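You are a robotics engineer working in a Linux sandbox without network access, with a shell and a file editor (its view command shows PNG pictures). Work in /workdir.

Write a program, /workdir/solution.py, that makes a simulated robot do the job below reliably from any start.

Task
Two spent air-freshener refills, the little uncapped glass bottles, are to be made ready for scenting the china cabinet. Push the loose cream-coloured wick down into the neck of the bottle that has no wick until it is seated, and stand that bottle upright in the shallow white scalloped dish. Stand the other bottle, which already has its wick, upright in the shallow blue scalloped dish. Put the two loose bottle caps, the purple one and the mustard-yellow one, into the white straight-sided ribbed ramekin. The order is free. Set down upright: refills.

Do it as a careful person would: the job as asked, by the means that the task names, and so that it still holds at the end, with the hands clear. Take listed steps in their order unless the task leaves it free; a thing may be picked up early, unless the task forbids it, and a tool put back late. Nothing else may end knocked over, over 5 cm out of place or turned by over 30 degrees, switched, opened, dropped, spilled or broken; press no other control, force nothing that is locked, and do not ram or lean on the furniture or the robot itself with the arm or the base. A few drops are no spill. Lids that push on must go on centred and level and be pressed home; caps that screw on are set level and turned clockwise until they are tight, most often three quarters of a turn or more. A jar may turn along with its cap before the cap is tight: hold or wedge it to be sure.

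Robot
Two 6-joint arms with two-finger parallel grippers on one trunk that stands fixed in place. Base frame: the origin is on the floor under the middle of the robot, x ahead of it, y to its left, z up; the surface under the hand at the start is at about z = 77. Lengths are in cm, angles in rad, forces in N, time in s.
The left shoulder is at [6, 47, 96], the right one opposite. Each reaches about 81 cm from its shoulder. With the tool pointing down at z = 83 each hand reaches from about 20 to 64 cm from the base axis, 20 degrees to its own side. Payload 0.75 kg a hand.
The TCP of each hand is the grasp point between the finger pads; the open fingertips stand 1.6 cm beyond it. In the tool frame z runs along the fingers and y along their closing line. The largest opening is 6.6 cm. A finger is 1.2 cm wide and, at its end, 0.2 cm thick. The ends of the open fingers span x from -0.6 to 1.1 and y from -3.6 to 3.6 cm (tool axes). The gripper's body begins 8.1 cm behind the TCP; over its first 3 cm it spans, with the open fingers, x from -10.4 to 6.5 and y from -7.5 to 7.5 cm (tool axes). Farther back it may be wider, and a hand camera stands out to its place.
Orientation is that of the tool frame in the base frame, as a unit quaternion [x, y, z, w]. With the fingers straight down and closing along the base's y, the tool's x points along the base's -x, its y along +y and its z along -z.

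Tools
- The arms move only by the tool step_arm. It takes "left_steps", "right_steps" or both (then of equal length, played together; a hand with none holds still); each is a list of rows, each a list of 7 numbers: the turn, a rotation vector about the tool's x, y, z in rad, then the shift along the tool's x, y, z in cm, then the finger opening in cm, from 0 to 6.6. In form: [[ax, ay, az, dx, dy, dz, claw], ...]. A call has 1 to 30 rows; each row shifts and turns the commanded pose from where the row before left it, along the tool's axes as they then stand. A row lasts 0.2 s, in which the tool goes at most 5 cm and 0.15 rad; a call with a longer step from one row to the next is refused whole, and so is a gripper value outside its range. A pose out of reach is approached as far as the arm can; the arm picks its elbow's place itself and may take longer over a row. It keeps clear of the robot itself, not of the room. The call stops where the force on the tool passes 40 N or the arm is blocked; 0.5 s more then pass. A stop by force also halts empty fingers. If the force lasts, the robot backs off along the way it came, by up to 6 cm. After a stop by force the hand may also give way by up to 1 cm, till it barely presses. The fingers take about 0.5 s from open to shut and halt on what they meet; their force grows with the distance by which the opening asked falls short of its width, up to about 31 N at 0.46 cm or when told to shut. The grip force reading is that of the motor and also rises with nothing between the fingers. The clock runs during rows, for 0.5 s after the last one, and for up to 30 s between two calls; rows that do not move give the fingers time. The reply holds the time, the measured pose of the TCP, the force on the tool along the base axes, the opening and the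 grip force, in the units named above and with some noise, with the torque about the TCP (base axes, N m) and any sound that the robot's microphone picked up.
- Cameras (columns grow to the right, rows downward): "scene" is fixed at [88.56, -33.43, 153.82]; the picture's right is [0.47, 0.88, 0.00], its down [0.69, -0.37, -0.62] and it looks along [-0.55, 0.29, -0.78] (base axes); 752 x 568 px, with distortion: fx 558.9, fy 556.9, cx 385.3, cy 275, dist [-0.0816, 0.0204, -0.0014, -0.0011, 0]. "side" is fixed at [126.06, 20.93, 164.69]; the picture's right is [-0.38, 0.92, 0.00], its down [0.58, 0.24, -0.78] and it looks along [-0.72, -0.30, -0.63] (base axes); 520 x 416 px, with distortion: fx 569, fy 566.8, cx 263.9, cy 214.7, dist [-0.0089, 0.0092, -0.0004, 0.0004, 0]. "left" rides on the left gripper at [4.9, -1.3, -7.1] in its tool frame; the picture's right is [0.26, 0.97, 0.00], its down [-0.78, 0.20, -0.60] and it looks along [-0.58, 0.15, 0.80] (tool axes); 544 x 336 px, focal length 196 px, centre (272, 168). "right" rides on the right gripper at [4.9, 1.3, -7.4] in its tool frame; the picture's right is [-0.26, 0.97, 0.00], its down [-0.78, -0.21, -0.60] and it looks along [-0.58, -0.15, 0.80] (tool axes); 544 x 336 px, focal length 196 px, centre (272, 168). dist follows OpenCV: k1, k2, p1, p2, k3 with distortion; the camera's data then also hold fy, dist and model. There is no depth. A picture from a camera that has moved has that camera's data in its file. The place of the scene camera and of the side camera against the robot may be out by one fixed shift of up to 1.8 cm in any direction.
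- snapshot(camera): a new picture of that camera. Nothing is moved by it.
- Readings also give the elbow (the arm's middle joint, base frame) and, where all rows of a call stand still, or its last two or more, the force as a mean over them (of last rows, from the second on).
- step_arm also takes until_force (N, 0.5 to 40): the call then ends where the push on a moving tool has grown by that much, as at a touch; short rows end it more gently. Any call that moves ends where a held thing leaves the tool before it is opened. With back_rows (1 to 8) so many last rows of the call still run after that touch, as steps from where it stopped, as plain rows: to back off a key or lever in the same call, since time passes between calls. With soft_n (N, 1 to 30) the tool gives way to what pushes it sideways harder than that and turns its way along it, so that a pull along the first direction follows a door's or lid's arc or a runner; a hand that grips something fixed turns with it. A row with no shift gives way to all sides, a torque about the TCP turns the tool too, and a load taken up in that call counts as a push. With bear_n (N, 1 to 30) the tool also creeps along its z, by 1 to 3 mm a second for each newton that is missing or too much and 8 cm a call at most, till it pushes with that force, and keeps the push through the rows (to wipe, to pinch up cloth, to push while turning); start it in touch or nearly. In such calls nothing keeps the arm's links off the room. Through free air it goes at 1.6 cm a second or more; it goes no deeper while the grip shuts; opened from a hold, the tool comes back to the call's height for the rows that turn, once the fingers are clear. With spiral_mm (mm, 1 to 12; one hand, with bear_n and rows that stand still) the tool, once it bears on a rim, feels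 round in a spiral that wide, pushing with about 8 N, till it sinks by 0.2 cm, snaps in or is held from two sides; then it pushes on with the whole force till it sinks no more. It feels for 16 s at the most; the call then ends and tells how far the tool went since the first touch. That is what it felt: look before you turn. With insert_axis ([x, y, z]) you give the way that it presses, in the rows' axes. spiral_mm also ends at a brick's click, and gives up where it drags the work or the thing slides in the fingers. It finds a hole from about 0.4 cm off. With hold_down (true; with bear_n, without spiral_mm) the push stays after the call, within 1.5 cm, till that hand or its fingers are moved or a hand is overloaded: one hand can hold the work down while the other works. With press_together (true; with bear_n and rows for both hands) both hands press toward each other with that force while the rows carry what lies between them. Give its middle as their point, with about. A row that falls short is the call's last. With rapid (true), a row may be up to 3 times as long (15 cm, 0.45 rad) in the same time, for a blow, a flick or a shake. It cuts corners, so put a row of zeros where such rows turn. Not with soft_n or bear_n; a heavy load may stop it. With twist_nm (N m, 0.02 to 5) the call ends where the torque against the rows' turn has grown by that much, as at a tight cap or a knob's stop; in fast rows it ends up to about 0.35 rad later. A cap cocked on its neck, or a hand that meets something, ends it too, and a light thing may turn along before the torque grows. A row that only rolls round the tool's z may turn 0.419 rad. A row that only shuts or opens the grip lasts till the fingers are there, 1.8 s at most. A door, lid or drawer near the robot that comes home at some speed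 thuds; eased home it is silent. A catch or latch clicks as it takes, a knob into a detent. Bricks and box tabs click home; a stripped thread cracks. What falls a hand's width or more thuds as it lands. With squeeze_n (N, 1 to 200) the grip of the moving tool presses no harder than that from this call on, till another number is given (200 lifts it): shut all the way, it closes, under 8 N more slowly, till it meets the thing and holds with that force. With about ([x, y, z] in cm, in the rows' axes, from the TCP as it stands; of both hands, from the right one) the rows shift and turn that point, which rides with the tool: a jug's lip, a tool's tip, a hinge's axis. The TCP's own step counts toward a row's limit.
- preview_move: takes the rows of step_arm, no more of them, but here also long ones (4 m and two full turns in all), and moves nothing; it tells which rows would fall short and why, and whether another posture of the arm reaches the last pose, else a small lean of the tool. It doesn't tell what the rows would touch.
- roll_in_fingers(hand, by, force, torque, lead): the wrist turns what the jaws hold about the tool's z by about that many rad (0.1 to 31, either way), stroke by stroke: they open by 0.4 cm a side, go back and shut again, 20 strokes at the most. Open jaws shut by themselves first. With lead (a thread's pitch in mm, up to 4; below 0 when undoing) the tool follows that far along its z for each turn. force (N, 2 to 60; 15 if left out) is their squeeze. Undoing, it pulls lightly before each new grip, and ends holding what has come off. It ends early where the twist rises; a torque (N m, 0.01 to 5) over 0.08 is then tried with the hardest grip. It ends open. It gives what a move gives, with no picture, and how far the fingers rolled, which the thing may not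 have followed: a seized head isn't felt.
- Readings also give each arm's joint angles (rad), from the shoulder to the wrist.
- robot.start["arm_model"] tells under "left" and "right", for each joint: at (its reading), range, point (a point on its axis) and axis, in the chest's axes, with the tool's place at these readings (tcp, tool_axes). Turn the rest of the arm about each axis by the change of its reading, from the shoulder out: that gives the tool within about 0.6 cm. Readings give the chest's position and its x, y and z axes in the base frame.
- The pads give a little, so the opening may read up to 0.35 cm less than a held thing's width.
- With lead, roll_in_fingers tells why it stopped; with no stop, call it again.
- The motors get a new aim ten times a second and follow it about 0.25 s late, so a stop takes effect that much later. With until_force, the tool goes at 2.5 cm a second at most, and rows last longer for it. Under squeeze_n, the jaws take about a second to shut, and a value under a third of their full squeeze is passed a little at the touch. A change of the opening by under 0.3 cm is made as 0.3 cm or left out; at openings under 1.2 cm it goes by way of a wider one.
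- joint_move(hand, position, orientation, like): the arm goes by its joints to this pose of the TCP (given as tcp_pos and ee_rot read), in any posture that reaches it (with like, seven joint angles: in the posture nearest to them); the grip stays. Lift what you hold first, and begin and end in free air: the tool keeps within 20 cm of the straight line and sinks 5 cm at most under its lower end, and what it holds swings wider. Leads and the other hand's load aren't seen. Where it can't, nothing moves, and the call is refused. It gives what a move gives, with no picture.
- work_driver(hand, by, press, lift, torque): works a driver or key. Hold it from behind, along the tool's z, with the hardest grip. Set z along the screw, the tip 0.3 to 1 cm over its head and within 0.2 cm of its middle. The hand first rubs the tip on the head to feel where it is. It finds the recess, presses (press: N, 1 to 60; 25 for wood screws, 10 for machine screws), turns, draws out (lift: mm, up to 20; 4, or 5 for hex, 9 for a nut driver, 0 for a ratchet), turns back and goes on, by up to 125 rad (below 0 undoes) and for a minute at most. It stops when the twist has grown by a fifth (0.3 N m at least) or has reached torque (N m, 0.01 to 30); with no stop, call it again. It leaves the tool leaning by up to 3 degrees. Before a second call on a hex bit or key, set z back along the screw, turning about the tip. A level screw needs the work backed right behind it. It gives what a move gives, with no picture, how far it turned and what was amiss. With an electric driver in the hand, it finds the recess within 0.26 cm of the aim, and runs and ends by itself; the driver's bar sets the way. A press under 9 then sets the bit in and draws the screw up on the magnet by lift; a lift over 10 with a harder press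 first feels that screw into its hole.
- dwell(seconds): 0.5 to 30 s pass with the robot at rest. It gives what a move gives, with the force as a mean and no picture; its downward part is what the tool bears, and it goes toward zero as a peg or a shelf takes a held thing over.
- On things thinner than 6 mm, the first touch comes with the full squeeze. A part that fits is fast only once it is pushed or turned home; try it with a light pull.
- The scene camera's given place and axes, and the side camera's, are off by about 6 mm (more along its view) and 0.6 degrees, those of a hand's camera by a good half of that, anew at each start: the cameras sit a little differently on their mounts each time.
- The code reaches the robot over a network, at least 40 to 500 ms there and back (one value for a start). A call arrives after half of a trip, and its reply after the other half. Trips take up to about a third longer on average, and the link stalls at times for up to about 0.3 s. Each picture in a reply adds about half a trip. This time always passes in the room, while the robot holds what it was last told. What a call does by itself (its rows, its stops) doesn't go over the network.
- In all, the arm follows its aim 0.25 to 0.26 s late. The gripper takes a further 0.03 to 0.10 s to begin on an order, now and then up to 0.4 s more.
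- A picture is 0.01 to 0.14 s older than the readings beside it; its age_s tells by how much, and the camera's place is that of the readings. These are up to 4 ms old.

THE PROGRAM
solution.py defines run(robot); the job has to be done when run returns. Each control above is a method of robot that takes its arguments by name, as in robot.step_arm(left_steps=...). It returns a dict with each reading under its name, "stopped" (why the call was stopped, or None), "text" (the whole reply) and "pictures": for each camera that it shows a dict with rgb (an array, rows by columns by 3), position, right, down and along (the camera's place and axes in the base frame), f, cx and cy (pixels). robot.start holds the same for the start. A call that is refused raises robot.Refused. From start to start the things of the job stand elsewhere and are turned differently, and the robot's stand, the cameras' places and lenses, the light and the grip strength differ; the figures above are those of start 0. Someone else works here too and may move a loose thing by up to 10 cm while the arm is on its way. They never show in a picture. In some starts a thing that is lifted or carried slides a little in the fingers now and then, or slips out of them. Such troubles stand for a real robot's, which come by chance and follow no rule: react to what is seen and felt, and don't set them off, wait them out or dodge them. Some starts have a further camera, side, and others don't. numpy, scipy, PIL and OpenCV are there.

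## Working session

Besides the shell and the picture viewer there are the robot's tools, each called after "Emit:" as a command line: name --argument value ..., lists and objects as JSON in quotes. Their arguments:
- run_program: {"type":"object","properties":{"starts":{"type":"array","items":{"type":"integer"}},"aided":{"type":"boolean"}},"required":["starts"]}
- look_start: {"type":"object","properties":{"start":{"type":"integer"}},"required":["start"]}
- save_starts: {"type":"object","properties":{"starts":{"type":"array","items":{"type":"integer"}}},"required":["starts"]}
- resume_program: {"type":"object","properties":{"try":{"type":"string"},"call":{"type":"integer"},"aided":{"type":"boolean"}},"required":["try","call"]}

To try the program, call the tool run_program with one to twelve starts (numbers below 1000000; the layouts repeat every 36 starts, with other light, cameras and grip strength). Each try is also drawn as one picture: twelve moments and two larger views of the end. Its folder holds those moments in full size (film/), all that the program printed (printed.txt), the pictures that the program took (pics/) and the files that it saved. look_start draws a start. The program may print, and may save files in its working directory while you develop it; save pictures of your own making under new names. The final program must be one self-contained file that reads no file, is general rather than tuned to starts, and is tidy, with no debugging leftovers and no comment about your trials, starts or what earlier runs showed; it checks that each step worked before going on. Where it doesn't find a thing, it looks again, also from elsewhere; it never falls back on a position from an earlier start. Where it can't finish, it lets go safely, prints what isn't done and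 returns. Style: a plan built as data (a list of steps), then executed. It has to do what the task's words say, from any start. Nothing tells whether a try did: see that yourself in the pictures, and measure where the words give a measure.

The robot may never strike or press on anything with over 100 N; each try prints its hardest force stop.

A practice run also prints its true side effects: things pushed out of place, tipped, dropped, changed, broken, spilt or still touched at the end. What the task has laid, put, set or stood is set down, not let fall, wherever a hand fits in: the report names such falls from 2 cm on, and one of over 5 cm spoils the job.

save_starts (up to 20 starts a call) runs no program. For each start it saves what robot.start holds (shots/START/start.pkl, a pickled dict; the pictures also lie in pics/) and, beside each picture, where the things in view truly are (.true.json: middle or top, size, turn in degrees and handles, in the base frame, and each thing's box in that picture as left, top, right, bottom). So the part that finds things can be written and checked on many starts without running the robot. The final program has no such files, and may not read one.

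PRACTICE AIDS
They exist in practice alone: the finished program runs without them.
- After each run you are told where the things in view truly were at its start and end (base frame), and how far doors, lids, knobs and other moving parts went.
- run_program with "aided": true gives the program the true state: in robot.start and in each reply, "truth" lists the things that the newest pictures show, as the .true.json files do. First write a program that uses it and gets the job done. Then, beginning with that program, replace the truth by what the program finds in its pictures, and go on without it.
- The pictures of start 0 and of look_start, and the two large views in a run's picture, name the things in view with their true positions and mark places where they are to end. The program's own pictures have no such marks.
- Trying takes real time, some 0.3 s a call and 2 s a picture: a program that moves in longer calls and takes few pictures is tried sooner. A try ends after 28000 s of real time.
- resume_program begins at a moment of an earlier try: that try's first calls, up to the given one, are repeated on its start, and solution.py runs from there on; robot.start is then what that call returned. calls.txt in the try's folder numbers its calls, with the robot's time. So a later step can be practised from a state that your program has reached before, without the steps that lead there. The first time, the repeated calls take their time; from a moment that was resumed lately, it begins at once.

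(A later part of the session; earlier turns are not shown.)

```bash
cd /workdir/dev; wc -l p*.py rec.py; cat p1_vision.py
```

```text
  456 p1_vision.py
  292 p2_arm.py
   93 p3_plan.py
  614 p4_job.py
    8 pics.py
   88 rec.py
 1551 total
"""Ready two air-freshener refills for the china cabinet and tidy their caps away.

Lengths are in cm and angles in rad, in the robot's base frame unless a name says otherwise.
"""
from dataclasses import dataclass, field, replace
from itertools import product
from typing import Callable

import cv2
import numpy as np
from scipy.optimize import least_squares
from scipy.spatial.transform import Rotation

X, Y, Z = np.eye(3)
TABLE = 77.0
WORK_LOW, WORK_HIGH = np.array([15.0, -54.0]), np.array([86.0, 28.0])
WICK_LENGTH, WICK_RADIUS, WICK_PROUD = 8.0, 0.35, 2.4
COLLAR_RADIUS, HOLE_RADIUS = 1.1, 0.4
OPEN = 6.6
WICK_GRASP, WICK_TILT = 5.0, np.radians(60)


class Trouble(Exception):
    """A step did not go as intended."""


def unit(v):
    return v / np.maximum(np.linalg.norm(v, axis=-1, keepdims=True), 1e-9)


def dot(a, b):
    return np.sum(a * b, axis=-1, keepdims=True)


def flat(v):
    return v * [1, 1, 0]


def span(v):
    return np.linalg.norm(flat(v), axis=-1)


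def heading(angle):
    return np.stack([np.cos(angle), np.sin(angle), np.zeros_like(angle)], -1)


def circle(count):
    return heading(np.arange(count) * 2 * np.pi / count)


def bearing(v):
    return float(np.arctan2(v[1], v[0]))


def turn(axis, angle):
    return cv2.Rodrigues(np.asarray(axis, float) * angle)[0]


def turn_vector(matrix):
    return Rotation.from_matrix(matrix).as_rotvec()


def ticks(first, last, count):
    return np.linspace(first, last, count)[:, None]


def grid(low, high, step):
    """Points on the table between two corners."""
    x, y = np.meshgrid(np.arange(low[0], high[0], step), np.arange(low[1], high[1], step))
    return np.stack([x.ravel(), y.ravel(), np.full(x.size, TABLE)], 1)


def disc(radius, step):
    """Level offsets that fill a circle."""
    offsets = flat(grid((-radius, -radius), (radius, radius), step))
    return offsets[span(offsets) < radius]


# ---------------------------------------------------------------- the things

COLLAR_SPOTS = disc(0.95, 0.04)

@dataclass(frozen=True)
class Kind:
    """A round thing: its size, how it looks, and its body as rings (inner and outer radius, bottom, top)."""
    radius: float
    height: float
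    colour: str
    outline: str
    rings: tuple
    floor: float = 0.0


DISH = ((0, 5.4, 0, 0.4), (3.9, 5.4, 0, 2.1))
KINDS = {
    "white dish": Kind(5.5, 2.0, "white", "rim", DISH, floor=0.4),
    "blue dish": Kind(5.5, 2.0, "blue", "rim", DISH, floor=0.4),
    "ramekin": Kind(4.6, 4.65, "grey", "rim", ((0, 4.5, 0, 1.0), (3.9, 4.5, 0, 4.6)), floor=1.0),
    "purple cap": Kind(1.25, 4.0, "purple", "can", ((0, 1.25, 0, 4.0),)),
    "yellow cap": Kind(1.25, 4.0, "yellow", "can", ((0, 1.25, 0, 4.0),)),
    "bottle": Kind(2.05, 6.1, "white", "collar", ((0, 2.05, 0, 4.8), (0, COLLAR_RADIUS, 0, 6.1))),
    "wick": Kind(WICK_RADIUS, WICK_LENGTH, "cream", "rod", ((0, WICK_RADIUS, 0, WICK_LENGTH),)),
}


@dataclass
class Thing:
    """A thing as seen: the middle of its foot, and the direction from there to its top."""
    kind: str
    foot: np.ndarray
    axis: np.ndarray
    score: float = 0.0
    proud: float = 0.0

    @property
    def upright(self):
        return self.axis[2] > 0.9

    @property
    def level(self):
        """The height of what it rests on."""
        return self.foot[2] - (0 if self.upright else KINDS[self.kind].radius)

    def at(self, height):
        return self.foot + self.axis * height

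    @property
    def top(self):
        return self.at(KINDS[self.kind].height)

    @property
    def middle(self):
        return self.at(KINDS[self.kind].height / 2)

    @property
    def rings(self):
        kind = KINDS[self.kind]
        return kind.rings + (((0, WICK_RADIUS, 0, kind.height + self.proud),) if self.proud else ())

    def distance(self, points):
        """How far the nearest of these points is from the thing's body."""
        along = (points - self.foot) @ self.axis
        out = np.linalg.norm(points - self.foot - along[..., None] * self.axis, axis=-1)
        nearest = np.inf
        for inner, outer, bottom, top in self.rings:
            sideways = np.maximum(out - outer, inner - out if inner else -np.inf)
            lengthwise = np.maximum(along - top, bottom - along)
            gap = np.hypot(np.maximum(sideways, 0), np.maximum(lengthwise, 0))
            nearest = min(nearest, (gap + np.minimum(np.maximum(sideways, lengthwise), 0)).min())
        return nearest


# ---------------------------------------------------------------- pictures

def ramp(value, low, high):
    return np.clip((value - low) / (high - low), 0, 1)


def chroma(rgb):
    """Brightness, red against green, and a violet-to-yellow measure on which the wood reads zero."""
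    red, green, blue = np.moveaxis(np.log(rgb + 4), -1, 0)
    return rgb[..., 1:].mean(-1), red - green, blue - green + 0.55 * (red - green)


def likeness(colour, rgb):
    """How well white-balanced pixels suit a colour, from 0 to 1."""
    light, warm, violet = chroma(rgb)
    cool = violet - 1.55 * warm
    if colour == "purple":
        return ramp(violet, 0.14, 0.26) * ramp(warm, -0.08, 0.0)
    if colour == "yellow":
        return ramp(-violet, 0.1, 0.24) * ramp(warm, 0.08, 0.16)
    if colour == "blue":
        return ramp(cool, 0.08, 0.16) * ramp(light, 70, 110) * ramp(cool + warm, 0.0, 0.04)
    if colour == "cream":
        return ramp(light, 60, 90) * ramp(warm, 0.24, 0.16) * np.maximum(ramp(cool, -0.02, -0.08), ramp(light, 200, 230))
    if colour == "wood":
        return ramp(warm, 0.0, 0.06) * ramp(violet, -0.2, -0.12) * ramp(violet, 0.26, 0.14)
    neutral = ramp(cool, 0.15, 0.08) * ramp(warm, 0.15, 0.09) * ramp(violet, -0.17, -0.11)
    return neutral * (ramp(light, 70, 100) if colour == "white" else ramp(light, 35, 60))


def contrast(colour, inside, outside):
    """How clearly a thing of this colour ends between two pixels; about 1 at a plain edge."""
    light_in, warm_in, violet_in = chroma(inside)
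    light_out, warm_out, violet_out = chroma(outside)
    if colour == "purple":
        return (violet_in - violet_out) / 0.25
    if colour == "yellow":
        return (violet_out - violet_in) / 0.2
    lighter = (light_in - light_out) / (light_in + light_out + 20) / 0.22
    return lighter + (warm_out - warm_in) / 0.5 if colour == "blue" else lighter


class View:
    """A picture together with the place it was taken from."""

    def __init__(self, picture):
        self.rgb = np.asarray(picture["rgb"], np.float32)
        self.smooth = self.rgb
        self.hidden = np.zeros(self.rgb.shape[:2], np.uint8)
        self.position = np.array(picture["position"], float)
        self.axes = Rotation.from_matrix(
            np.array([picture[name] for name in ("right", "down", "along")], float).T).as_matrix()
        self.focal = float(picture["f"])
        self.centre = np.array([picture["cx"], picture["cy"]], float) - 0.5

    def balance(self, gains):
        self.smooth = cv2.GaussianBlur(self.rgb * gains.astype(np.float32), (0, 0), 0.7)

    def project(self, points):
        local = (points - self.position) @ self.axes
        return np.clip(local[..., :2] / np.maximum(local[..., 2:], 1e-3), -9, 9) * self.focal + self.centre

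    def pixel_size(self, points):
        return np.linalg.norm(points - self.position, axis=-1, keepdims=True) / self.focal

    def sample(self, points):
        """The colours at these points, and which of them the picture shows."""
        image, (rows, columns) = self.smooth, self.hidden.shape
        u, v = np.moveaxis(self.project(points), -1, 0)
        seen = (u > 0) & (v > 0) & (u < columns - 1) & (v < rows - 1)
        u, v = np.where(seen, u, 0), np.where(seen, v, 0)
        i, j = v.astype(int), u.astype(int)
        a, b = (v - i)[..., None].astype(np.float32), (u - j)[..., None].astype(np.float32)
        rgb = ((image[i, j] * (1 - b) + image[i, j + 1] * b) * (1 - a)
               + (image[i + 1, j] * (1 - b) + image[i + 1, j + 1] * b) * a)
        return rgb, seen & (self.hidden[i, j] == 0)

    def hide(self, points, margin=3):
        """Mark the convex body with these corners as blocking the view."""
        points = points[(points - self.position) @ self.axes[:, 2] > 0.3]
        if len(points) > 2:
            hull = cv2.convexHull(self.project(points).astype(np.int32))
            cv2.fillConvexPoly(self.hidden, hull, 1)
            cv2.polylines(self.hidden, [hull], True, 1, 2 * margin)


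# ---------------------------------------------------------------- finding things in pictures

def seen_mean(values, seen):
    return (values * seen).sum(-1) / np.maximum(seen.sum(-1), 1)


def over_views(views, measure):
    """The mean of a measure over the pictures, each weighed by how much of the thing it shows."""
    total = weight = 0.0
    for view in views:
        value, seen = measure(view)
        shown = ramp(seen.mean(-1), 0.15, 0.45)
        total, weight = total + shown * value, weight + shown
    return total / np.maximum(weight, 1 if len(views) < 4 else 2)


def colour_share(views, colour, points):
    def measure(view):
        rgb, seen = view.sample(points)
        return seen_mean(likeness(colour, rgb), seen), seen
    return over_views(views, measure)


def stands_out(views, colour, spots, around):
    """How clearly these spots differ from what is around them."""
    def measure(view):
        rgb, seen = view.sample(spots[:, None] + np.vstack([0 * Z, around]))
        return np.tanh(contrast(colour, rgb[:, :1], rgb[:, 1:])).mean(1), seen & seen.all(1, keepdims=True)
    return over_views(views, measure)


def sketch(view, kind, foot, axis):
    """For each pose: points on the outline, the way out of the thing there, and points on its body."""
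    foot, axis = foot[:, None], axis[:, None]
    top = foot + axis * kind.height
    sight = view.position - foot - axis * dot(view.position - foot, axis) + 1e-6 * X
    near = unit(sight)
    side = np.cross(axis, near)

    def spokes(angles):
        return near * np.cos(angles) + side * np.sin(angles)

    def rim(centre, radius, out, sign=1):
        return centre + radius * out, np.cross(axis, out), sign * out

    if kind.outline in ("rim", "collar"):
        radius = kind.radius if kind.outline == "rim" else COLLAR_RADIUS
        out = spokes(ticks(0, 2 * np.pi, 25)[1:])
        parts, body = [rim(top, radius, out)], top + 0.7 * radius * out[:, ::2]
        if kind.outline == "collar":
            parts.append(rim(top, HOLE_RADIUS, out[:, ::2], -1))
    else:
        can = kind.outline == "can"
        graze = np.arccos(np.minimum(kind.radius / dot(sight, near), 1))
        spine = foot + axis * kind.height * (ticks(0.1, 0.9, 5) if can else ticks(0.04, 0.66, 9))
        parts = [np.broadcast_arrays(spine + kind.radius * out, axis, out) for out in (spokes(graze), spokes(-graze))]
        body = np.concatenate([spine + share * kind.radius * side for share in ((-0.6, 0, 0.6) if can else (0,))], 1)
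        if can:
            for centre, face in ((foot, -axis), (top, axis)):
                middle = np.pi * (dot(view.position - centre, face) > 0)
                parts.append(rim(centre, kind.radius, spokes(middle + abs(middle - graze) * ticks(-0.9, 0.9, 9))))
        else:
            parts.append(np.broadcast_arrays(foot + kind.radius * side * ticks(-0.5, 0.5, 6), side, -axis))
    points, along, away = (np.concatenate(part, 1) for part in zip(*parts))
    outward = unit(np.cross(along, points - view.position))
    return points, outward * np.sign(dot(outward, away)), body


def support(views, name, foot, axis, slack=0.0, firm=1.0):
    """How well the pictures bear out a thing in each of these poses, from 0 to 1."""
    kind = KINDS[name]
    thinnest = HOLE_RADIUS if kind.outline == "collar" else kind.radius

    def measure(view):
        points, outward, body = sketch(view, kind, foot, axis)
        reach = np.maximum(1.2 * view.pixel_size(points), max(slack, 0.05 * thinnest))
        inside, seen_in = view.sample(points - outward * np.minimum(reach, 0.7 * thinnest))
        outside, seen_out = view.sample(points + outward * reach)
        edges = seen_mean(np.tanh(firm * contrast(kind.colour, inside, outside)), seen_in & seen_out)
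        rgb, seen = view.sample(body)
        return np.maximum(edges, 0) * np.sqrt(ramp(seen_mean(likeness(kind.colour, rgb), seen), 0.1, 0.6)), seen_in & seen_out
    return over_views(views, measure)


def refine(views, thing, height_doubt=0.0):
    """Shift a thing, and turn it if it lies, until its outline sits best in the pictures."""
    anchor = 0.0 if thing.upright else 0.35 * KINDS[thing.kind].height
    centre, yaw, rise = thing.at(anchor), bearing(thing.axis), 0.0
    ray = unit((thing.top if thing.upright else centre) - views[-1].position)
    ways = (0.0, -1.0, 1.0)
    moves = np.array(list(product(ways, ways, ways if height_doubt else (0,), (0,) if thing.upright else ways)))
    for step in np.repeat([0.3, 0.15, 0.08, 0.04, 0.02, 0.01], 3):
        shift = step * (flat(moves[:, :3]) + 2 * moves[:, 2:3] * ray)
        yaws = yaw + step * moves[:, 3] / max(anchor, 1)
        axes = np.tile(thing.axis, (len(moves), 1)) if thing.upright else heading(yaws)
        scores = support(views, thing.kind, centre + shift - anchor * axes, axes, step, firm=0.4)
        if height_doubt:
            scores = scores - 0.004 * ((rise + shift[:, 2]) / height_doubt) ** 2
        best = scores.argmax()
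        centre, yaw, rise, axis = centre + shift[best], yaws[best], rise + shift[best, 2], axes[best]
    foot = centre - anchor * axis
    return replace(thing, foot=foot, axis=axis, score=float(support(views, thing.kind, foot[None], axis[None], firm=1.5)[0]))


def in_batches(function, *arrays):
    return np.concatenate([np.zeros(0)] + [function(*(array[i:i + 5000] for array in arrays))
                                           for i in range(0, len(arrays[0]), 5000)])


def search(views, name, low, high, level, lying=False, most=4):
    """The likeliest places for a thing of this kind between two corners and on this level, best first."""
    kind = KINDS[name]
    step = 0.6 if kind.radius > 3 else 0.3

    def coloured(points):
        return in_batches(lambda part: colour_share(views, kind.colour, part), points)

    spots = grid(low, high, step) + Z * (level - TABLE + (kind.radius if lying else 0))
    probes = (Z[None] * 0 if lying else Z[None] * kind.height / 2 if kind.outline == "can"
              else Z * kind.height + circle(3) * (0.65 * kind.radius if kind.outline == "rim" else 0.75))
    spots = spots[coloured(spots[:, None] + probes) > 0.3]
    if lying:
        axes, anchor = (circle(36), 0.35) if kind.outline == "rod" else (circle(24)[:12], 0.5)
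        around = circle(6) * (kind.radius + 0.6)
        spots = spots[in_batches(lambda part: stands_out(views, kind.colour, part, around), spots) > 0.3]
        spots, axes = np.repeat(spots, len(axes), 0), np.tile(axes, (len(spots), 1))
        feet = spots - axes * kind.height * anchor
        keep = coloured(feet[:, None] + axes[:, None] * kind.height * ticks(0.1, 0.6, 2)) > 0.45
        feet, axes = feet[keep], axes[keep]
    else:
        feet, axes = spots, np.tile(Z, (len(spots), 1))
    scores = in_batches(lambda foot, axis: support(views, name, foot, axis, step), feet, axes)
    middles, found = feet + axes * kind.height / 2, []
    while len(found) < most and len(scores) and scores.max() > 0.25:
        best = scores.argmax()
        found.append(refine(views, Thing(name, feet[best], axes[best]), 0.4 * (len(views) > 3)))
        scores[span(middles - middles[best]) < max(kind.radius * 1.5, kind.height / 2 if lying else 0)] = 0
    return best_first(thing for thing in found if abs(thing.level - level) < 0.95)


def best_first(things):
    return sorted(things, key=lambda thing: -thing.score)


def wick_shadow(views, bottle):
    """How much darker the far side of the collar looks than its flanks: a wick in the neck hides it."""
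    def measure(view):
        sight = unit(bottle.top - view.position)
        far = unit(flat(sight))
        side, radii = np.cross(Z, far), np.linspace(0.62, 0.85, 3)[:, None]
        rgb, seen = view.sample(bottle.top + np.vstack([radii * far, radii * side, -radii * side]))
        light = chroma(rgb)[0]
        return 1 - light[:3].mean() / max(light[3:].mean(), 1), seen & seen.all() & (0.4 < -sight[2] < 0.95)
    return float(over_views(views, measure))


def cap_in_ramekin(views, name, ramekin):
    """The cap as seen through the ramekin's mouth, or None."""
    mouth = ramekin.top + disc(3.6, 0.3)
    if colour_share(views, KINDS[name].colour, mouth) < 0.04:
        return None
    low, high, floor = ramekin.foot[:2] - 3, ramekin.foot[:2] + 3, ramekin.at(KINDS["ramekin"].floor)
    found = best_first(cap for lying in (False, True) for cap in search(views, name, low, high, floor[2], lying, most=1)
                       if span(cap.middle - floor) < 3.3)
    if found:
        return found[0]
    shares = colour_share(views, KINDS[name].colour, mouth[:, None])
    return Thing(name, flat(np.average(mouth, axis=0, weights=shares ** 3)) + Z * floor[2], Z)


def wick_slide(views, wick):
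    """How far the held wick, given in tool axes, has slid toward its top by the evidence of these pictures."""
    tcp, axes = views[0].hand
    sight = wick.foot - axes.T @ (views[0].position - tcp)
    side, gap = unit(np.cross(wick.axis, sight)), 1.5 * np.linalg.norm(sight) / views[0].focal

    def differs(inside, outside):
        total = 0.0
        for view in views:
            first, second = (chroma(view.sample(view.hand[0] + points @ view.hand[1].T)[0]) for points in (inside, outside))
            total += np.tanh(np.hypot((first[0] - second[0]) / (first[0] + second[0] + 20), first[2] - second[2]) / 0.25)
        return total / len(views)

    def flanks(spine):
        return [differs(spine + out * (WICK_RADIUS - gap), spine + out * (WICK_RADIUS + gap)) for out in (side, -side)]

    slides, offsets, stretch = np.arange(-2.6, 2.6, 0.02), np.arange(-0.3, 0.31, 0.01), ticks(0.4, 3.0, 14)
    spines = wick.foot + wick.axis * stretch + side * offsets[:, None, None] * (1 - stretch / WICK_GRASP)
    foot = wick.foot + side * offsets[np.sum(flanks(spines), axis=(0, 2)).argmax()] - wick.axis * 0.15
    tips = (foot + wick.axis * slides[:, None])[:, None]
    within, beyond = (np.minimum(*flanks(tips + way * ticks(0.2, 0.7, 5))).mean(1) for way in (wick.axis, -wick.axis))
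    across = tips + side * ticks(-0.15, 0.15, 3)
    ends = differs(across + wick.axis * gap, across - wick.axis * gap).mean(1)
    return slides[(ends + within - beyond - 0.15 * np.minimum(abs(slides), 1)).argmax()]


def tip_on_collar(view, bottle, bare):
    """Where the tip of the upright wick meets the collar, from the middle of the hole.

    The picture is matched with that of the bare collar, overlaid with the wick and its faint mirror image.
    """
    rgb = view.sample(bottle.top + COLLAR_SPOTS)[0]
    eye = flat(view.position - bottle.top)
    rays = unit(COLLAR_SPOTS - eye)

    def misfit(tip):
        beyond, aside = dot(COLLAR_SPOTS - tip, rays), np.cross(rays, tip - eye)[:, 2:]
        stripe = ramp(abs(aside), WICK_RADIUS + 0.06, WICK_RADIUS - 0.1)
        wick = stripe * ramp(beyond + np.sqrt(np.maximum((WICK_RADIUS - 0.02) ** 2 - aside ** 2, 0)), -0.15, 0.15)
        parts = [(1 - wick) * bare, (stripe - wick) * bare, wick * aside * np.ones(3)] + [wick * tint for tint in np.eye(3)]
        parts = np.reshape(parts, (len(parts), -1)).T
        shares = np.linalg.lstsq(parts.T @ parts + np.diag([0, 0.3 * np.sum(parts[:, 1] ** 2), 0, 0, 0, 0]), parts.T @ rgb.ravel(), rcond=None)[0]
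        return np.sum((parts @ shares - rgb.ravel()) ** 2)

    tip = min(disc(1.25, 0.1), key=misfit)
    tip = min(tip + disc(0.12, 0.015), key=misfit)
    behind = -1.35 * unit(eye)
    return tip if misfit(tip) < 0.7 * misfit(behind) else behind
```

```bash
cd /workdir/dev; cat p2_arm.py p3_plan.py
```

```text
# ---------------------------------------------------------------- the arms

def finger(sign, opening):
    """The corners of one finger in tool axes."""
    sections = ((1.6, 0.6, 0.2), (-4.5, 2.7, 2.6), (-7.5, 1.5, 2.6))
    return np.array([[side * half, sign * (opening / 2 + out), z]
                     for z, half, thick in sections for side in (1, -1) for out in (0, thick)])


class Arm:
    """One arm, steered by its true joint angles: turret, shoulder, elbow, forearm, wrist pitch, wrist roll.

    The readings are off by fixed offsets, which calibration finds. The soft joints trail their
    command by an amount that depends on the way they last turned, and the command allows for that.
    """

    LOWEST = np.array([-2.9, -1.7, 0.5, -2.9, -1.7, -2.9])
    HIGHEST = np.array([2.9, 1.15, 2.95, 2.9, 2.05, 2.9])
    STRAIGHT_WRIST = 0.22

    def __init__(self, robot, side):
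        self.robot, self.side, self.reading = robot, side, robot.start
        model = robot.start["arm_model"][side]
        shoulder, elbow, wrist = np.array(model["point"])[[1, 3, 5]]
        self.shoulder = shoulder + Z * robot.start["chest position"][2]
        self.upper, self.fore, self.hand = (np.linalg.norm(link) for link in
                                            (elbow - shoulder, wrist - elbow, model["tcp"] - wrist))
        link = elbow - shoulder
        self.crook = np.arctan2(np.cross(model["axis"][1], Z) @ link, link[2]) - model["at"][1]
        self.sign = 1 if side == "right" else -1
        self.signs = np.array([self.sign, 1, 1, self.sign, 1, self.sign])
        self.offsets, self.mount, self.calibrated = np.zeros(6), np.zeros(6), False
        self.gains, self.claw, self.held = np.ones(3), OPEN, None
        self.resync()

    def resync(self):
        """Take the place where the arm stands as the one it was told."""
        self.command, self.goal = self.read_joints, self.joints
        self.rising = np.ones(6, bool)

    @property
    def read_joints(self):
        return np.delete(self.reading[f"{self.side}_joint angles"], 2) * self.signs

    @property
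    def joints(self):
        return self.read_joints + self.offsets

    @property
    def tcp(self):
        return self.pose(self.joints)[0] - self.pose(self.read_joints)[0] + self.reading[f"{self.side}_tcp_pos"]

    @property
    def axes(self):
        return self.pose(self.joints)[1]

    @property
    def opening(self):
        return self.reading[f"{self.side}_opening"]

    @property
    def force(self):
        return np.array(self.reading[f"{self.side}_ft_force"])

    def pose(self, q):
        turret = turn(Z, q[0])
        forearm = turret @ turn(Y, q[1] + q[2])
        axes = forearm @ turn(Z, q[3]) @ turn(Y, q[4]) @ turn(Z, q[5])
        upper_arm = turret @ turn(Y, q[1] + self.crook)
        return self.shoulder + self.upper * upper_arm[:, 2] + self.fore * forearm[:, 2] + self.hand * axes[:, 2], axes

    def reach_wrist(self, wrist):
        """The first three joints for this place of the wrist, or for the nearest that it can take."""
        wrist = wrist - self.shoulder
        cosine = (wrist @ wrist - self.upper ** 2 - self.fore ** 2) / (2 * self.upper * self.fore)
        bend = np.clip(np.arccos(np.clip(cosine, -1, 1)), self.LOWEST[2] - self.crook, self.HIGHEST[2] - self.crook)
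        lean = np.arctan2(span(wrist), wrist[2]) - np.arctan2(self.fore * np.sin(bend),
                                                              self.upper + self.fore * np.cos(bend))
        return np.array([bearing(wrist), lean - self.crook, bend + self.crook])

    def solve(self, tcp, axes, near=np.zeros(6)):
        """The joint angles for a pose, or None where it is out of reach."""
        q = self.reach_wrist(tcp - self.hand * axes[:, 2])
        rest = (turn(Z, q[0]) @ turn(Y, q[1] + q[2])).T @ axes
        forearm = near[3] + (bearing(rest[:, 2]) - near[3] + np.pi / 2) % np.pi - np.pi / 2
        rest = turn(Z, -forearm) @ rest
        pitch = np.arctan2(rest[0, 2], rest[2, 2])
        q = np.r_[q, forearm, pitch, bearing((turn(Y, -pitch) @ rest)[:, 0])]
        return q if np.all(q > self.LOWEST + 1e-6) and np.all(q < self.HIGHEST - 1e-6) else None

    def shifted(self, q, shift):
        """The posture that has the hand so far from where it is in q, or as near to that as it can."""
        tcp, axes = self.pose(q)
        exact = self.solve(tcp + shift, axes, q)
        return self.keep_wrist(q, tcp + shift) if exact is None or abs(exact[3] - q[3]) > 0.8 else exact

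    def at_height(self, q, height):
        return self.shifted(q, Z * (height - self.pose(q)[0][2]))

    def keep_wrist(self, q, tcp):
        """The posture that takes the TCP to this place, or near it, with the hand pitched and rolled as in q."""
        q, pitch = q.copy(), q[[1, 2, 4]].sum()
        for _ in range(8):
            q[:3] = self.reach_wrist(tcp - self.hand * self.pose(q)[1][:, 2])
            q[4] = np.clip(pitch - q[1] - q[2], self.LOWEST[4], self.HIGHEST[4])
        return q

    def gap(self, first, second):
        return np.linalg.norm(self.pose(first)[0] - self.pose(second)[0])

    def line(self, start, end, step=2.5):
        """The postures that take the TCP along a straight line."""
        (here, _), (there, _) = self.pose(start), self.pose(end)
        count = int(np.ceil(max(np.linalg.norm(there - here) / step, np.linalg.norm(end - start) / 0.1) - 1e-3))
        return [self.keep_wrist(start + (end - start) * share, here + (there - here) * share)
                for share in np.arange(1, count) / count] + [end] * (count > 0)

    def lag(self, q):
        """By how much each joint trails its command, given the way it last turned."""
        tcp, axes = self.pose(q)
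        radius = (span(tcp - self.shoulder) + span(tcp - self.hand * axes[:, 2] - self.shoulder)) / 2
        beyond_elbow = radius - self.upper * np.sin(q[1] + self.crook)
        return np.where(self.rising, [-2.6, 0.07 * radius, -2.5, -3, -3, -3],
                        [2.6, 0.88 * radius, 0.46 * beyond_elbow, 3, 6.5, 3]) / 1000

    def command_for(self, q):
        change = q - self.goal
        self.rising = np.where(abs(change) > 5e-4, change > 0, self.rising)
        self.goal = q
        return q - self.offsets - self.lag(q)

    def rows_to(self, command):
        (here, old), (there, new) = self.pose(self.command), self.pose(command)
        rotation, shift = turn_vector(old.T @ new), old.T @ (there - here)
        if np.linalg.norm(rotation) > 0.145 or np.linalg.norm(shift) > 4.8:
            return self.rows_to((self.command + command) / 2) + self.rows_to(command)
        self.command = command
        return [[*rotation.tolist(), *shift.tolist(), float(self.claw)]]

    def order(self, control, **arguments):
        try:
            self.reading = control(**arguments)
            fault = self.reading["stopped"] or "out of reach" in self.reading["text"] and "out of reach"
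        except self.robot.Refused as refusal:
            fault = refusal
        if fault:
            self.resync()
            raise Trouble(f"the {self.side} arm was stopped: {fault}")

    def send(self, rows, **options):
        for first in range(0, len(rows), 30):
            self.order(self.robot.step_arm, **{f"{self.side}_steps": rows[first:first + 30]}, **options)

    def hop(self, command):
        tcp, axes = self.pose(command)
        self.order(self.robot.joint_move, hand=self.side, position=tcp.tolist(),
                   orientation=Rotation.from_matrix(axes).as_quat().tolist(),
                   like=np.insert(command * self.signs, 2, 0).tolist())
        self.command = command

    def follow(self, path):
        """Go along a path. Rows cannot lead through a straight wrist, so the arm goes by its joints there."""
        commands = [self.command_for(q) for q in path]
        rows, previous = [], self.command
        for index, command in enumerate(commands):
            if min(abs(command[4]), abs(previous[4])) > self.STRAIGHT_WRIST and command[4] * previous[4] > 0 \
                    and abs(previous[4] - self.command[4]) < 1e-9:
                rows += self.rows_to(command)
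            elif index == len(commands) - 1 or abs(command[4]) > self.STRAIGHT_WRIST \
                    or self.gap(command, self.command) > 5:
                self.send(rows)
                rows = []
                self.hop(command)
            previous = command
        self.send(rows)

    def go(self, q, step=2.5):
        self.follow(self.line(self.goal, q, step))

    def rise(self, height, step=0.5):
        self.go(self.shifted(self.goal, Z * height), step)

    def creep(self, q, pace=0.15):
        """Go to a posture close by, slowly enough not to overshoot."""
        command = self.command_for(q)
        stages = np.linspace(self.command, command, int(self.gap(command, self.command) / pace) + 2)[1:]
        self.send([row for stage in stages for row in self.rows_to(stage)])

    def lower(self, end, step, give=0.3):
        """Go down to a posture step by step. Tells whether something held the hand up on the way."""
        self.rising = np.where(abs(end - self.goal) > 2e-3, end > self.goal, self.rising)
        shortfalls = []
        for q in np.linspace(self.goal, end, int(self.gap(self.goal, end) / step) + 2)[1:]:
            self.creep(q, 0.12 + 0.1 * step)
            shortfalls.append(max(self.tcp[2] - self.pose(q)[0][2], -0.15))
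            if shortfalls[-1] > min(0.6, *shortfalls[-5:]) + give:
                return True
        return False

    def rest(self, seconds=0.5):
        self.reading = self.robot.dwell(seconds=seconds)

    def grip(self, opening, **options):
        self.claw = opening
        self.send(self.rows_to(self.command) * 2, **options)

    def snap(self):
        """A picture of the hand's camera, taken at rest, with the fingers marked as hiding the view."""
        self.rest()
        picture = self.robot.snapshot(camera=self.side)["pictures"][self.side]
        view = View(picture)
        tcp, axes = self.pose(self.read_joints)
        view.joints, view.on_hand = self.read_joints, (axes.T @ (view.position - tcp), axes.T @ view.axes)
        self.place(view)
        tcp, axes = self.pose(self.joints)
        for sign in (1, -1):
            view.hide(tcp + finger(sign, self.opening) @ axes.T, margin=6)
        return view

    def camera_pose(self, view, offsets, mount):
        tcp, axes = self.pose(view.joints + offsets)
        return tcp + axes @ (view.on_hand[0] + mount[:3]), axes @ turn(mount[3:], 1.0) @ view.on_hand[1]

    def place(self, view):
        view.position, view.axes = self.camera_pose(view, self.offsets, self.mount)
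        view.hand = self.pose(view.joints + self.offsets)
        view.balance(self.gains)

    def calibrate(self, views):
        """Find the joint offsets and the camera's seat under which the pictures agree with each other."""
        marks = [landmarks(view) for view in views]
        pairs = [(i, j, *same_landmarks(marks[i], marks[j])) for i in range(len(views)) for j in range(i)]
        pairs = [pair for pair in pairs if len(pair[2]) >= 6]
        if sum(len(pair[2]) for pair in pairs) < 100:
            raise Trouble(f"the {self.side} camera shows too little to calibrate the arm")
        doubt = np.r_[np.radians([0.5, 0.5, 0.5, 4, 4, 4]), [0.3] * 3, np.radians([0.35] * 3)]

        def misfit(x, pixels):
            poses = [self.camera_pose(view, x[:6], x[6:]) for view in views]
            errors = []
            for i, j, rays_i, rays_j in pairs:
                a, b, base = rays_i @ poses[i][1].T, rays_j @ poses[j][1].T, poses[i][0] - poses[j][0]
                normal_a, normal_b = np.cross(base, a), np.cross(base, b)
                errors.append(dot(normal_a, b) / np.sqrt(dot(normal_a, normal_a) + dot(normal_b, normal_b)))
            errors = np.concatenate(errors).ravel() * views[0].focal / pixels
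            return np.r_[np.sign(errors) * np.sqrt(np.log1p(errors ** 2)), x / doubt]

        x = np.zeros(12)
        for pixels in (8, 3, 1, 0.5):
            x = least_squares(misfit, x, x_scale=doubt, args=(pixels,)).x
        self.goal = self.goal + x[:6] - self.offsets
        self.offsets, self.mount, self.gains, self.calibrated = x[:6], x[6:], white_gains(views), True
        for view in views:
            self.place(view)


def white_gains(views):
    """The colour gains that make the brightest things in these pictures white."""
    pixels = np.vstack([view.rgb[view.hidden == 0][::7] for view in views])
    pixels = pixels[pixels.max(1) < 250]
    bright = pixels[pixels.mean(1) >= np.percentile(pixels.mean(1), 85)]
    return np.median(bright[:, 1:2] / np.maximum(bright, 1), axis=0)


def landmarks(view):
    """Distinctive spots of a picture: their rays in the camera's axes, and their descriptors."""
    grey = (255 * np.sqrt(view.rgb.mean(-1) / 255)).astype(np.uint8)
    spots, looks = cv2.SIFT_create(contrastThreshold=0.02, enable_precise_upscale=True).detectAndCompute(grey, 1 - view.hidden)
    if len(spots) < 2:
        return np.zeros((2, 3)), np.zeros((2, 128))
    pixels = np.array([spot.pt for spot in spots])
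    rays = unit(np.c_[(pixels - view.centre) / view.focal, np.ones(len(pixels))])
    return rays, np.sqrt(looks / looks.sum(1, keepdims=True))


def same_landmarks(first, second):
    """The rays to the spots that two pictures share, leaving out those that ride with the camera."""
    alike = first[1] @ second[1].T
    partner = alike.argmax(1)
    gaps = np.sqrt(np.maximum(2 - 2 * np.sort(alike, 1)[:, -2:], 0))
    keep = (gaps[:, 1] < 0.78 * gaps[:, 0]) & (alike.argmax(0)[partner] == np.arange(len(alike)))
    keep &= np.linalg.norm(first[0] - second[0][partner], axis=1) > 0.02
    return first[0][keep], second[0][partner[keep]]


def hand_axes(down, facing, tilt):
    """Tool axes that lean from one direction toward another, with the camera on the trailing side."""
    z = down * np.cos(tilt) + facing * np.sin(tilt)
    x = down * np.sin(tilt) - facing * np.cos(tilt)
    return np.stack([x, np.cross(z, x), z], 1)


# ---------------------------------------------------------------- room for the hand

def lattice(low, high, step=2.0):
    edges = [np.linspace(a, b, int(np.ceil((b - a) / step)) + 1) for a, b in zip(low, high)]
    return np.stack(np.meshgrid(*edges), -1).reshape(-1, 3)


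NO_LOAD = np.zeros((0, 3))
GRIPPER_BODY = np.vstack([lattice((-2, -7.5, -12), (2, 7.5, -7)), lattice((-11, -2.4, -14), (-6.5, 2.4, -8)),
                          lattice((4, -2.4, -11), (6.5, 2.4, -6.6)), lattice((-4, -4, -20), (4, 4, -12), 4.0)])


def finger_points(opening):
    shares = np.linspace(0, 1, 7)[:, None, None]
    points = []
    for sign in (1, -1):
        tip, knuckle, root = finger(sign, opening).reshape(3, 4, 3)
        for corners in (tip + shares * (knuckle - tip), knuckle + shares[2::2] * (root - knuckle)):
            points += [corners.reshape(-1, 3), ((corners[:, :2] + corners[:, 2:]) / 2).reshape(-1, 3)]
    return np.vstack(points)


def room_from_robot(points):
    """How far these points keep from the robot's own plate and from the feet of its arms."""
    plate = np.maximum(points[..., 0] - 17.5, points[..., 2] - 83)
    feet = np.maximum(span(abs(points) - [6, 47, 0]) - 14, points[..., 2] - 90)
    return min(plate.min(), feet.min())


def clearance(poses, opening, things, load=NO_LOAD):
    """The least room that the gripper and its load have in any of these poses."""
    hand = np.vstack([GRIPPER_BODY, finger_points(opening), load])
    points = np.array([tcp + hand @ axes.T for tcp, axes in poses])
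    room = min(points[:, :len(GRIPPER_BODY), 2].min() - TABLE - 0.5, room_from_robot(points))
    points = points[points[..., 2] < TABLE + 13]
    return min([room] + [thing.distance(points) for thing in things if len(points)])


def strain(q):
    """How awkward a posture is for fine work: a nearly straight wrist or elbow, or a folded elbow."""
    wrist = 20 * ramp(abs(q[4]), 0.33, 0.25) + ramp(abs(q[4]), 0.9, 0.3) ** 2
    return wrist + 1.5 * ramp(q[2], 1.0, 0.5) ** 2 + ramp(q[2], 2.7, 2.95)


@dataclass(order=True)
class Stance:
    """A posture for taking or leaving a thing, rated by how awkward and how cramped it is."""
    cost: float = np.inf
    q: np.ndarray = field(default=None, compare=False)


def rate(arm, tcp, axes, opening, things, load, rise):
    q = arm.solve(tcp, axes)
    above = None if q is None else arm.solve(tcp + Z * rise, axes, q)
    if above is None or q[4] * above[4] < 0:
        return Stance()
    room = clearance([(tcp + Z * height, axes) for height in (0, rise / 3)], opening, things, load)
    return Stance(max(strain(q), strain(above)) + 2 * max(0.0, 1.4 - room) ** 2 + 10 * (room < 0.2), q)


def best_stance(arm, point, in_hand, tilt, opening, things, load=NO_LOAD, rise=6.0):
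    """The best way to face a point with the tool so tilted, and a given point of the hand on it."""
    best = Stance()
    things = [thing for thing in things if span(thing.foot - point) < 22]
    for swing in sorted(np.arange(-1.5, 1.51, 0.15), key=abs):
        if 0.5 * swing ** 2 < best.cost:
            axes = hand_axes(-Z, heading(bearing(point - arm.shoulder) + swing), tilt)
            stance = rate(arm, point - axes @ in_hand, axes, opening, things, load, rise)
            best = min(best, replace(stance, cost=stance.cost + 0.5 * swing ** 2))
    return best


def route(arm, end, things, load, level):
    """A path to a posture that keeps to this height or more: straight if it can, else round or over things."""
    def lifted(q, height):
        tcp, axes = arm.pose(q)
        return arm.keep_wrist(q, tcp + Z * max(0.0, height - tcp[2]))

    best, most_room = None, -np.inf
    for extra, aside in ((0, 0), (0, 6), (0, -6), (0, 12), (0, -12), (3, 0), (6, 0), (9, 0), (13, 0)):
        first, last = lifted(arm.goal, level + extra), lifted(end, level + extra)
        here, there = arm.pose(first)[0], arm.pose(last)[0]
        middle = arm.keep_wrist((first + last) / 2, (here + there) / 2 + aside * unit(np.cross(Z, there - here)))
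        across = arm.line(first, middle) + arm.line(middle, last)
        poses = [arm.pose(q) for q in [first] + arm.line(first, middle, 1.5) + arm.line(middle, last, 1.5)]
        room = min(clearance(poses, max(arm.opening, 1.0), things, load), *(tcp[2] - level + 2 for tcp, _ in poses))
        if room > most_room:
            best, most_room = arm.line(arm.goal, first, 1.5) + across + arm.line(last, end, 1.5), room
        if room > 1.2:
            break
    return best
```

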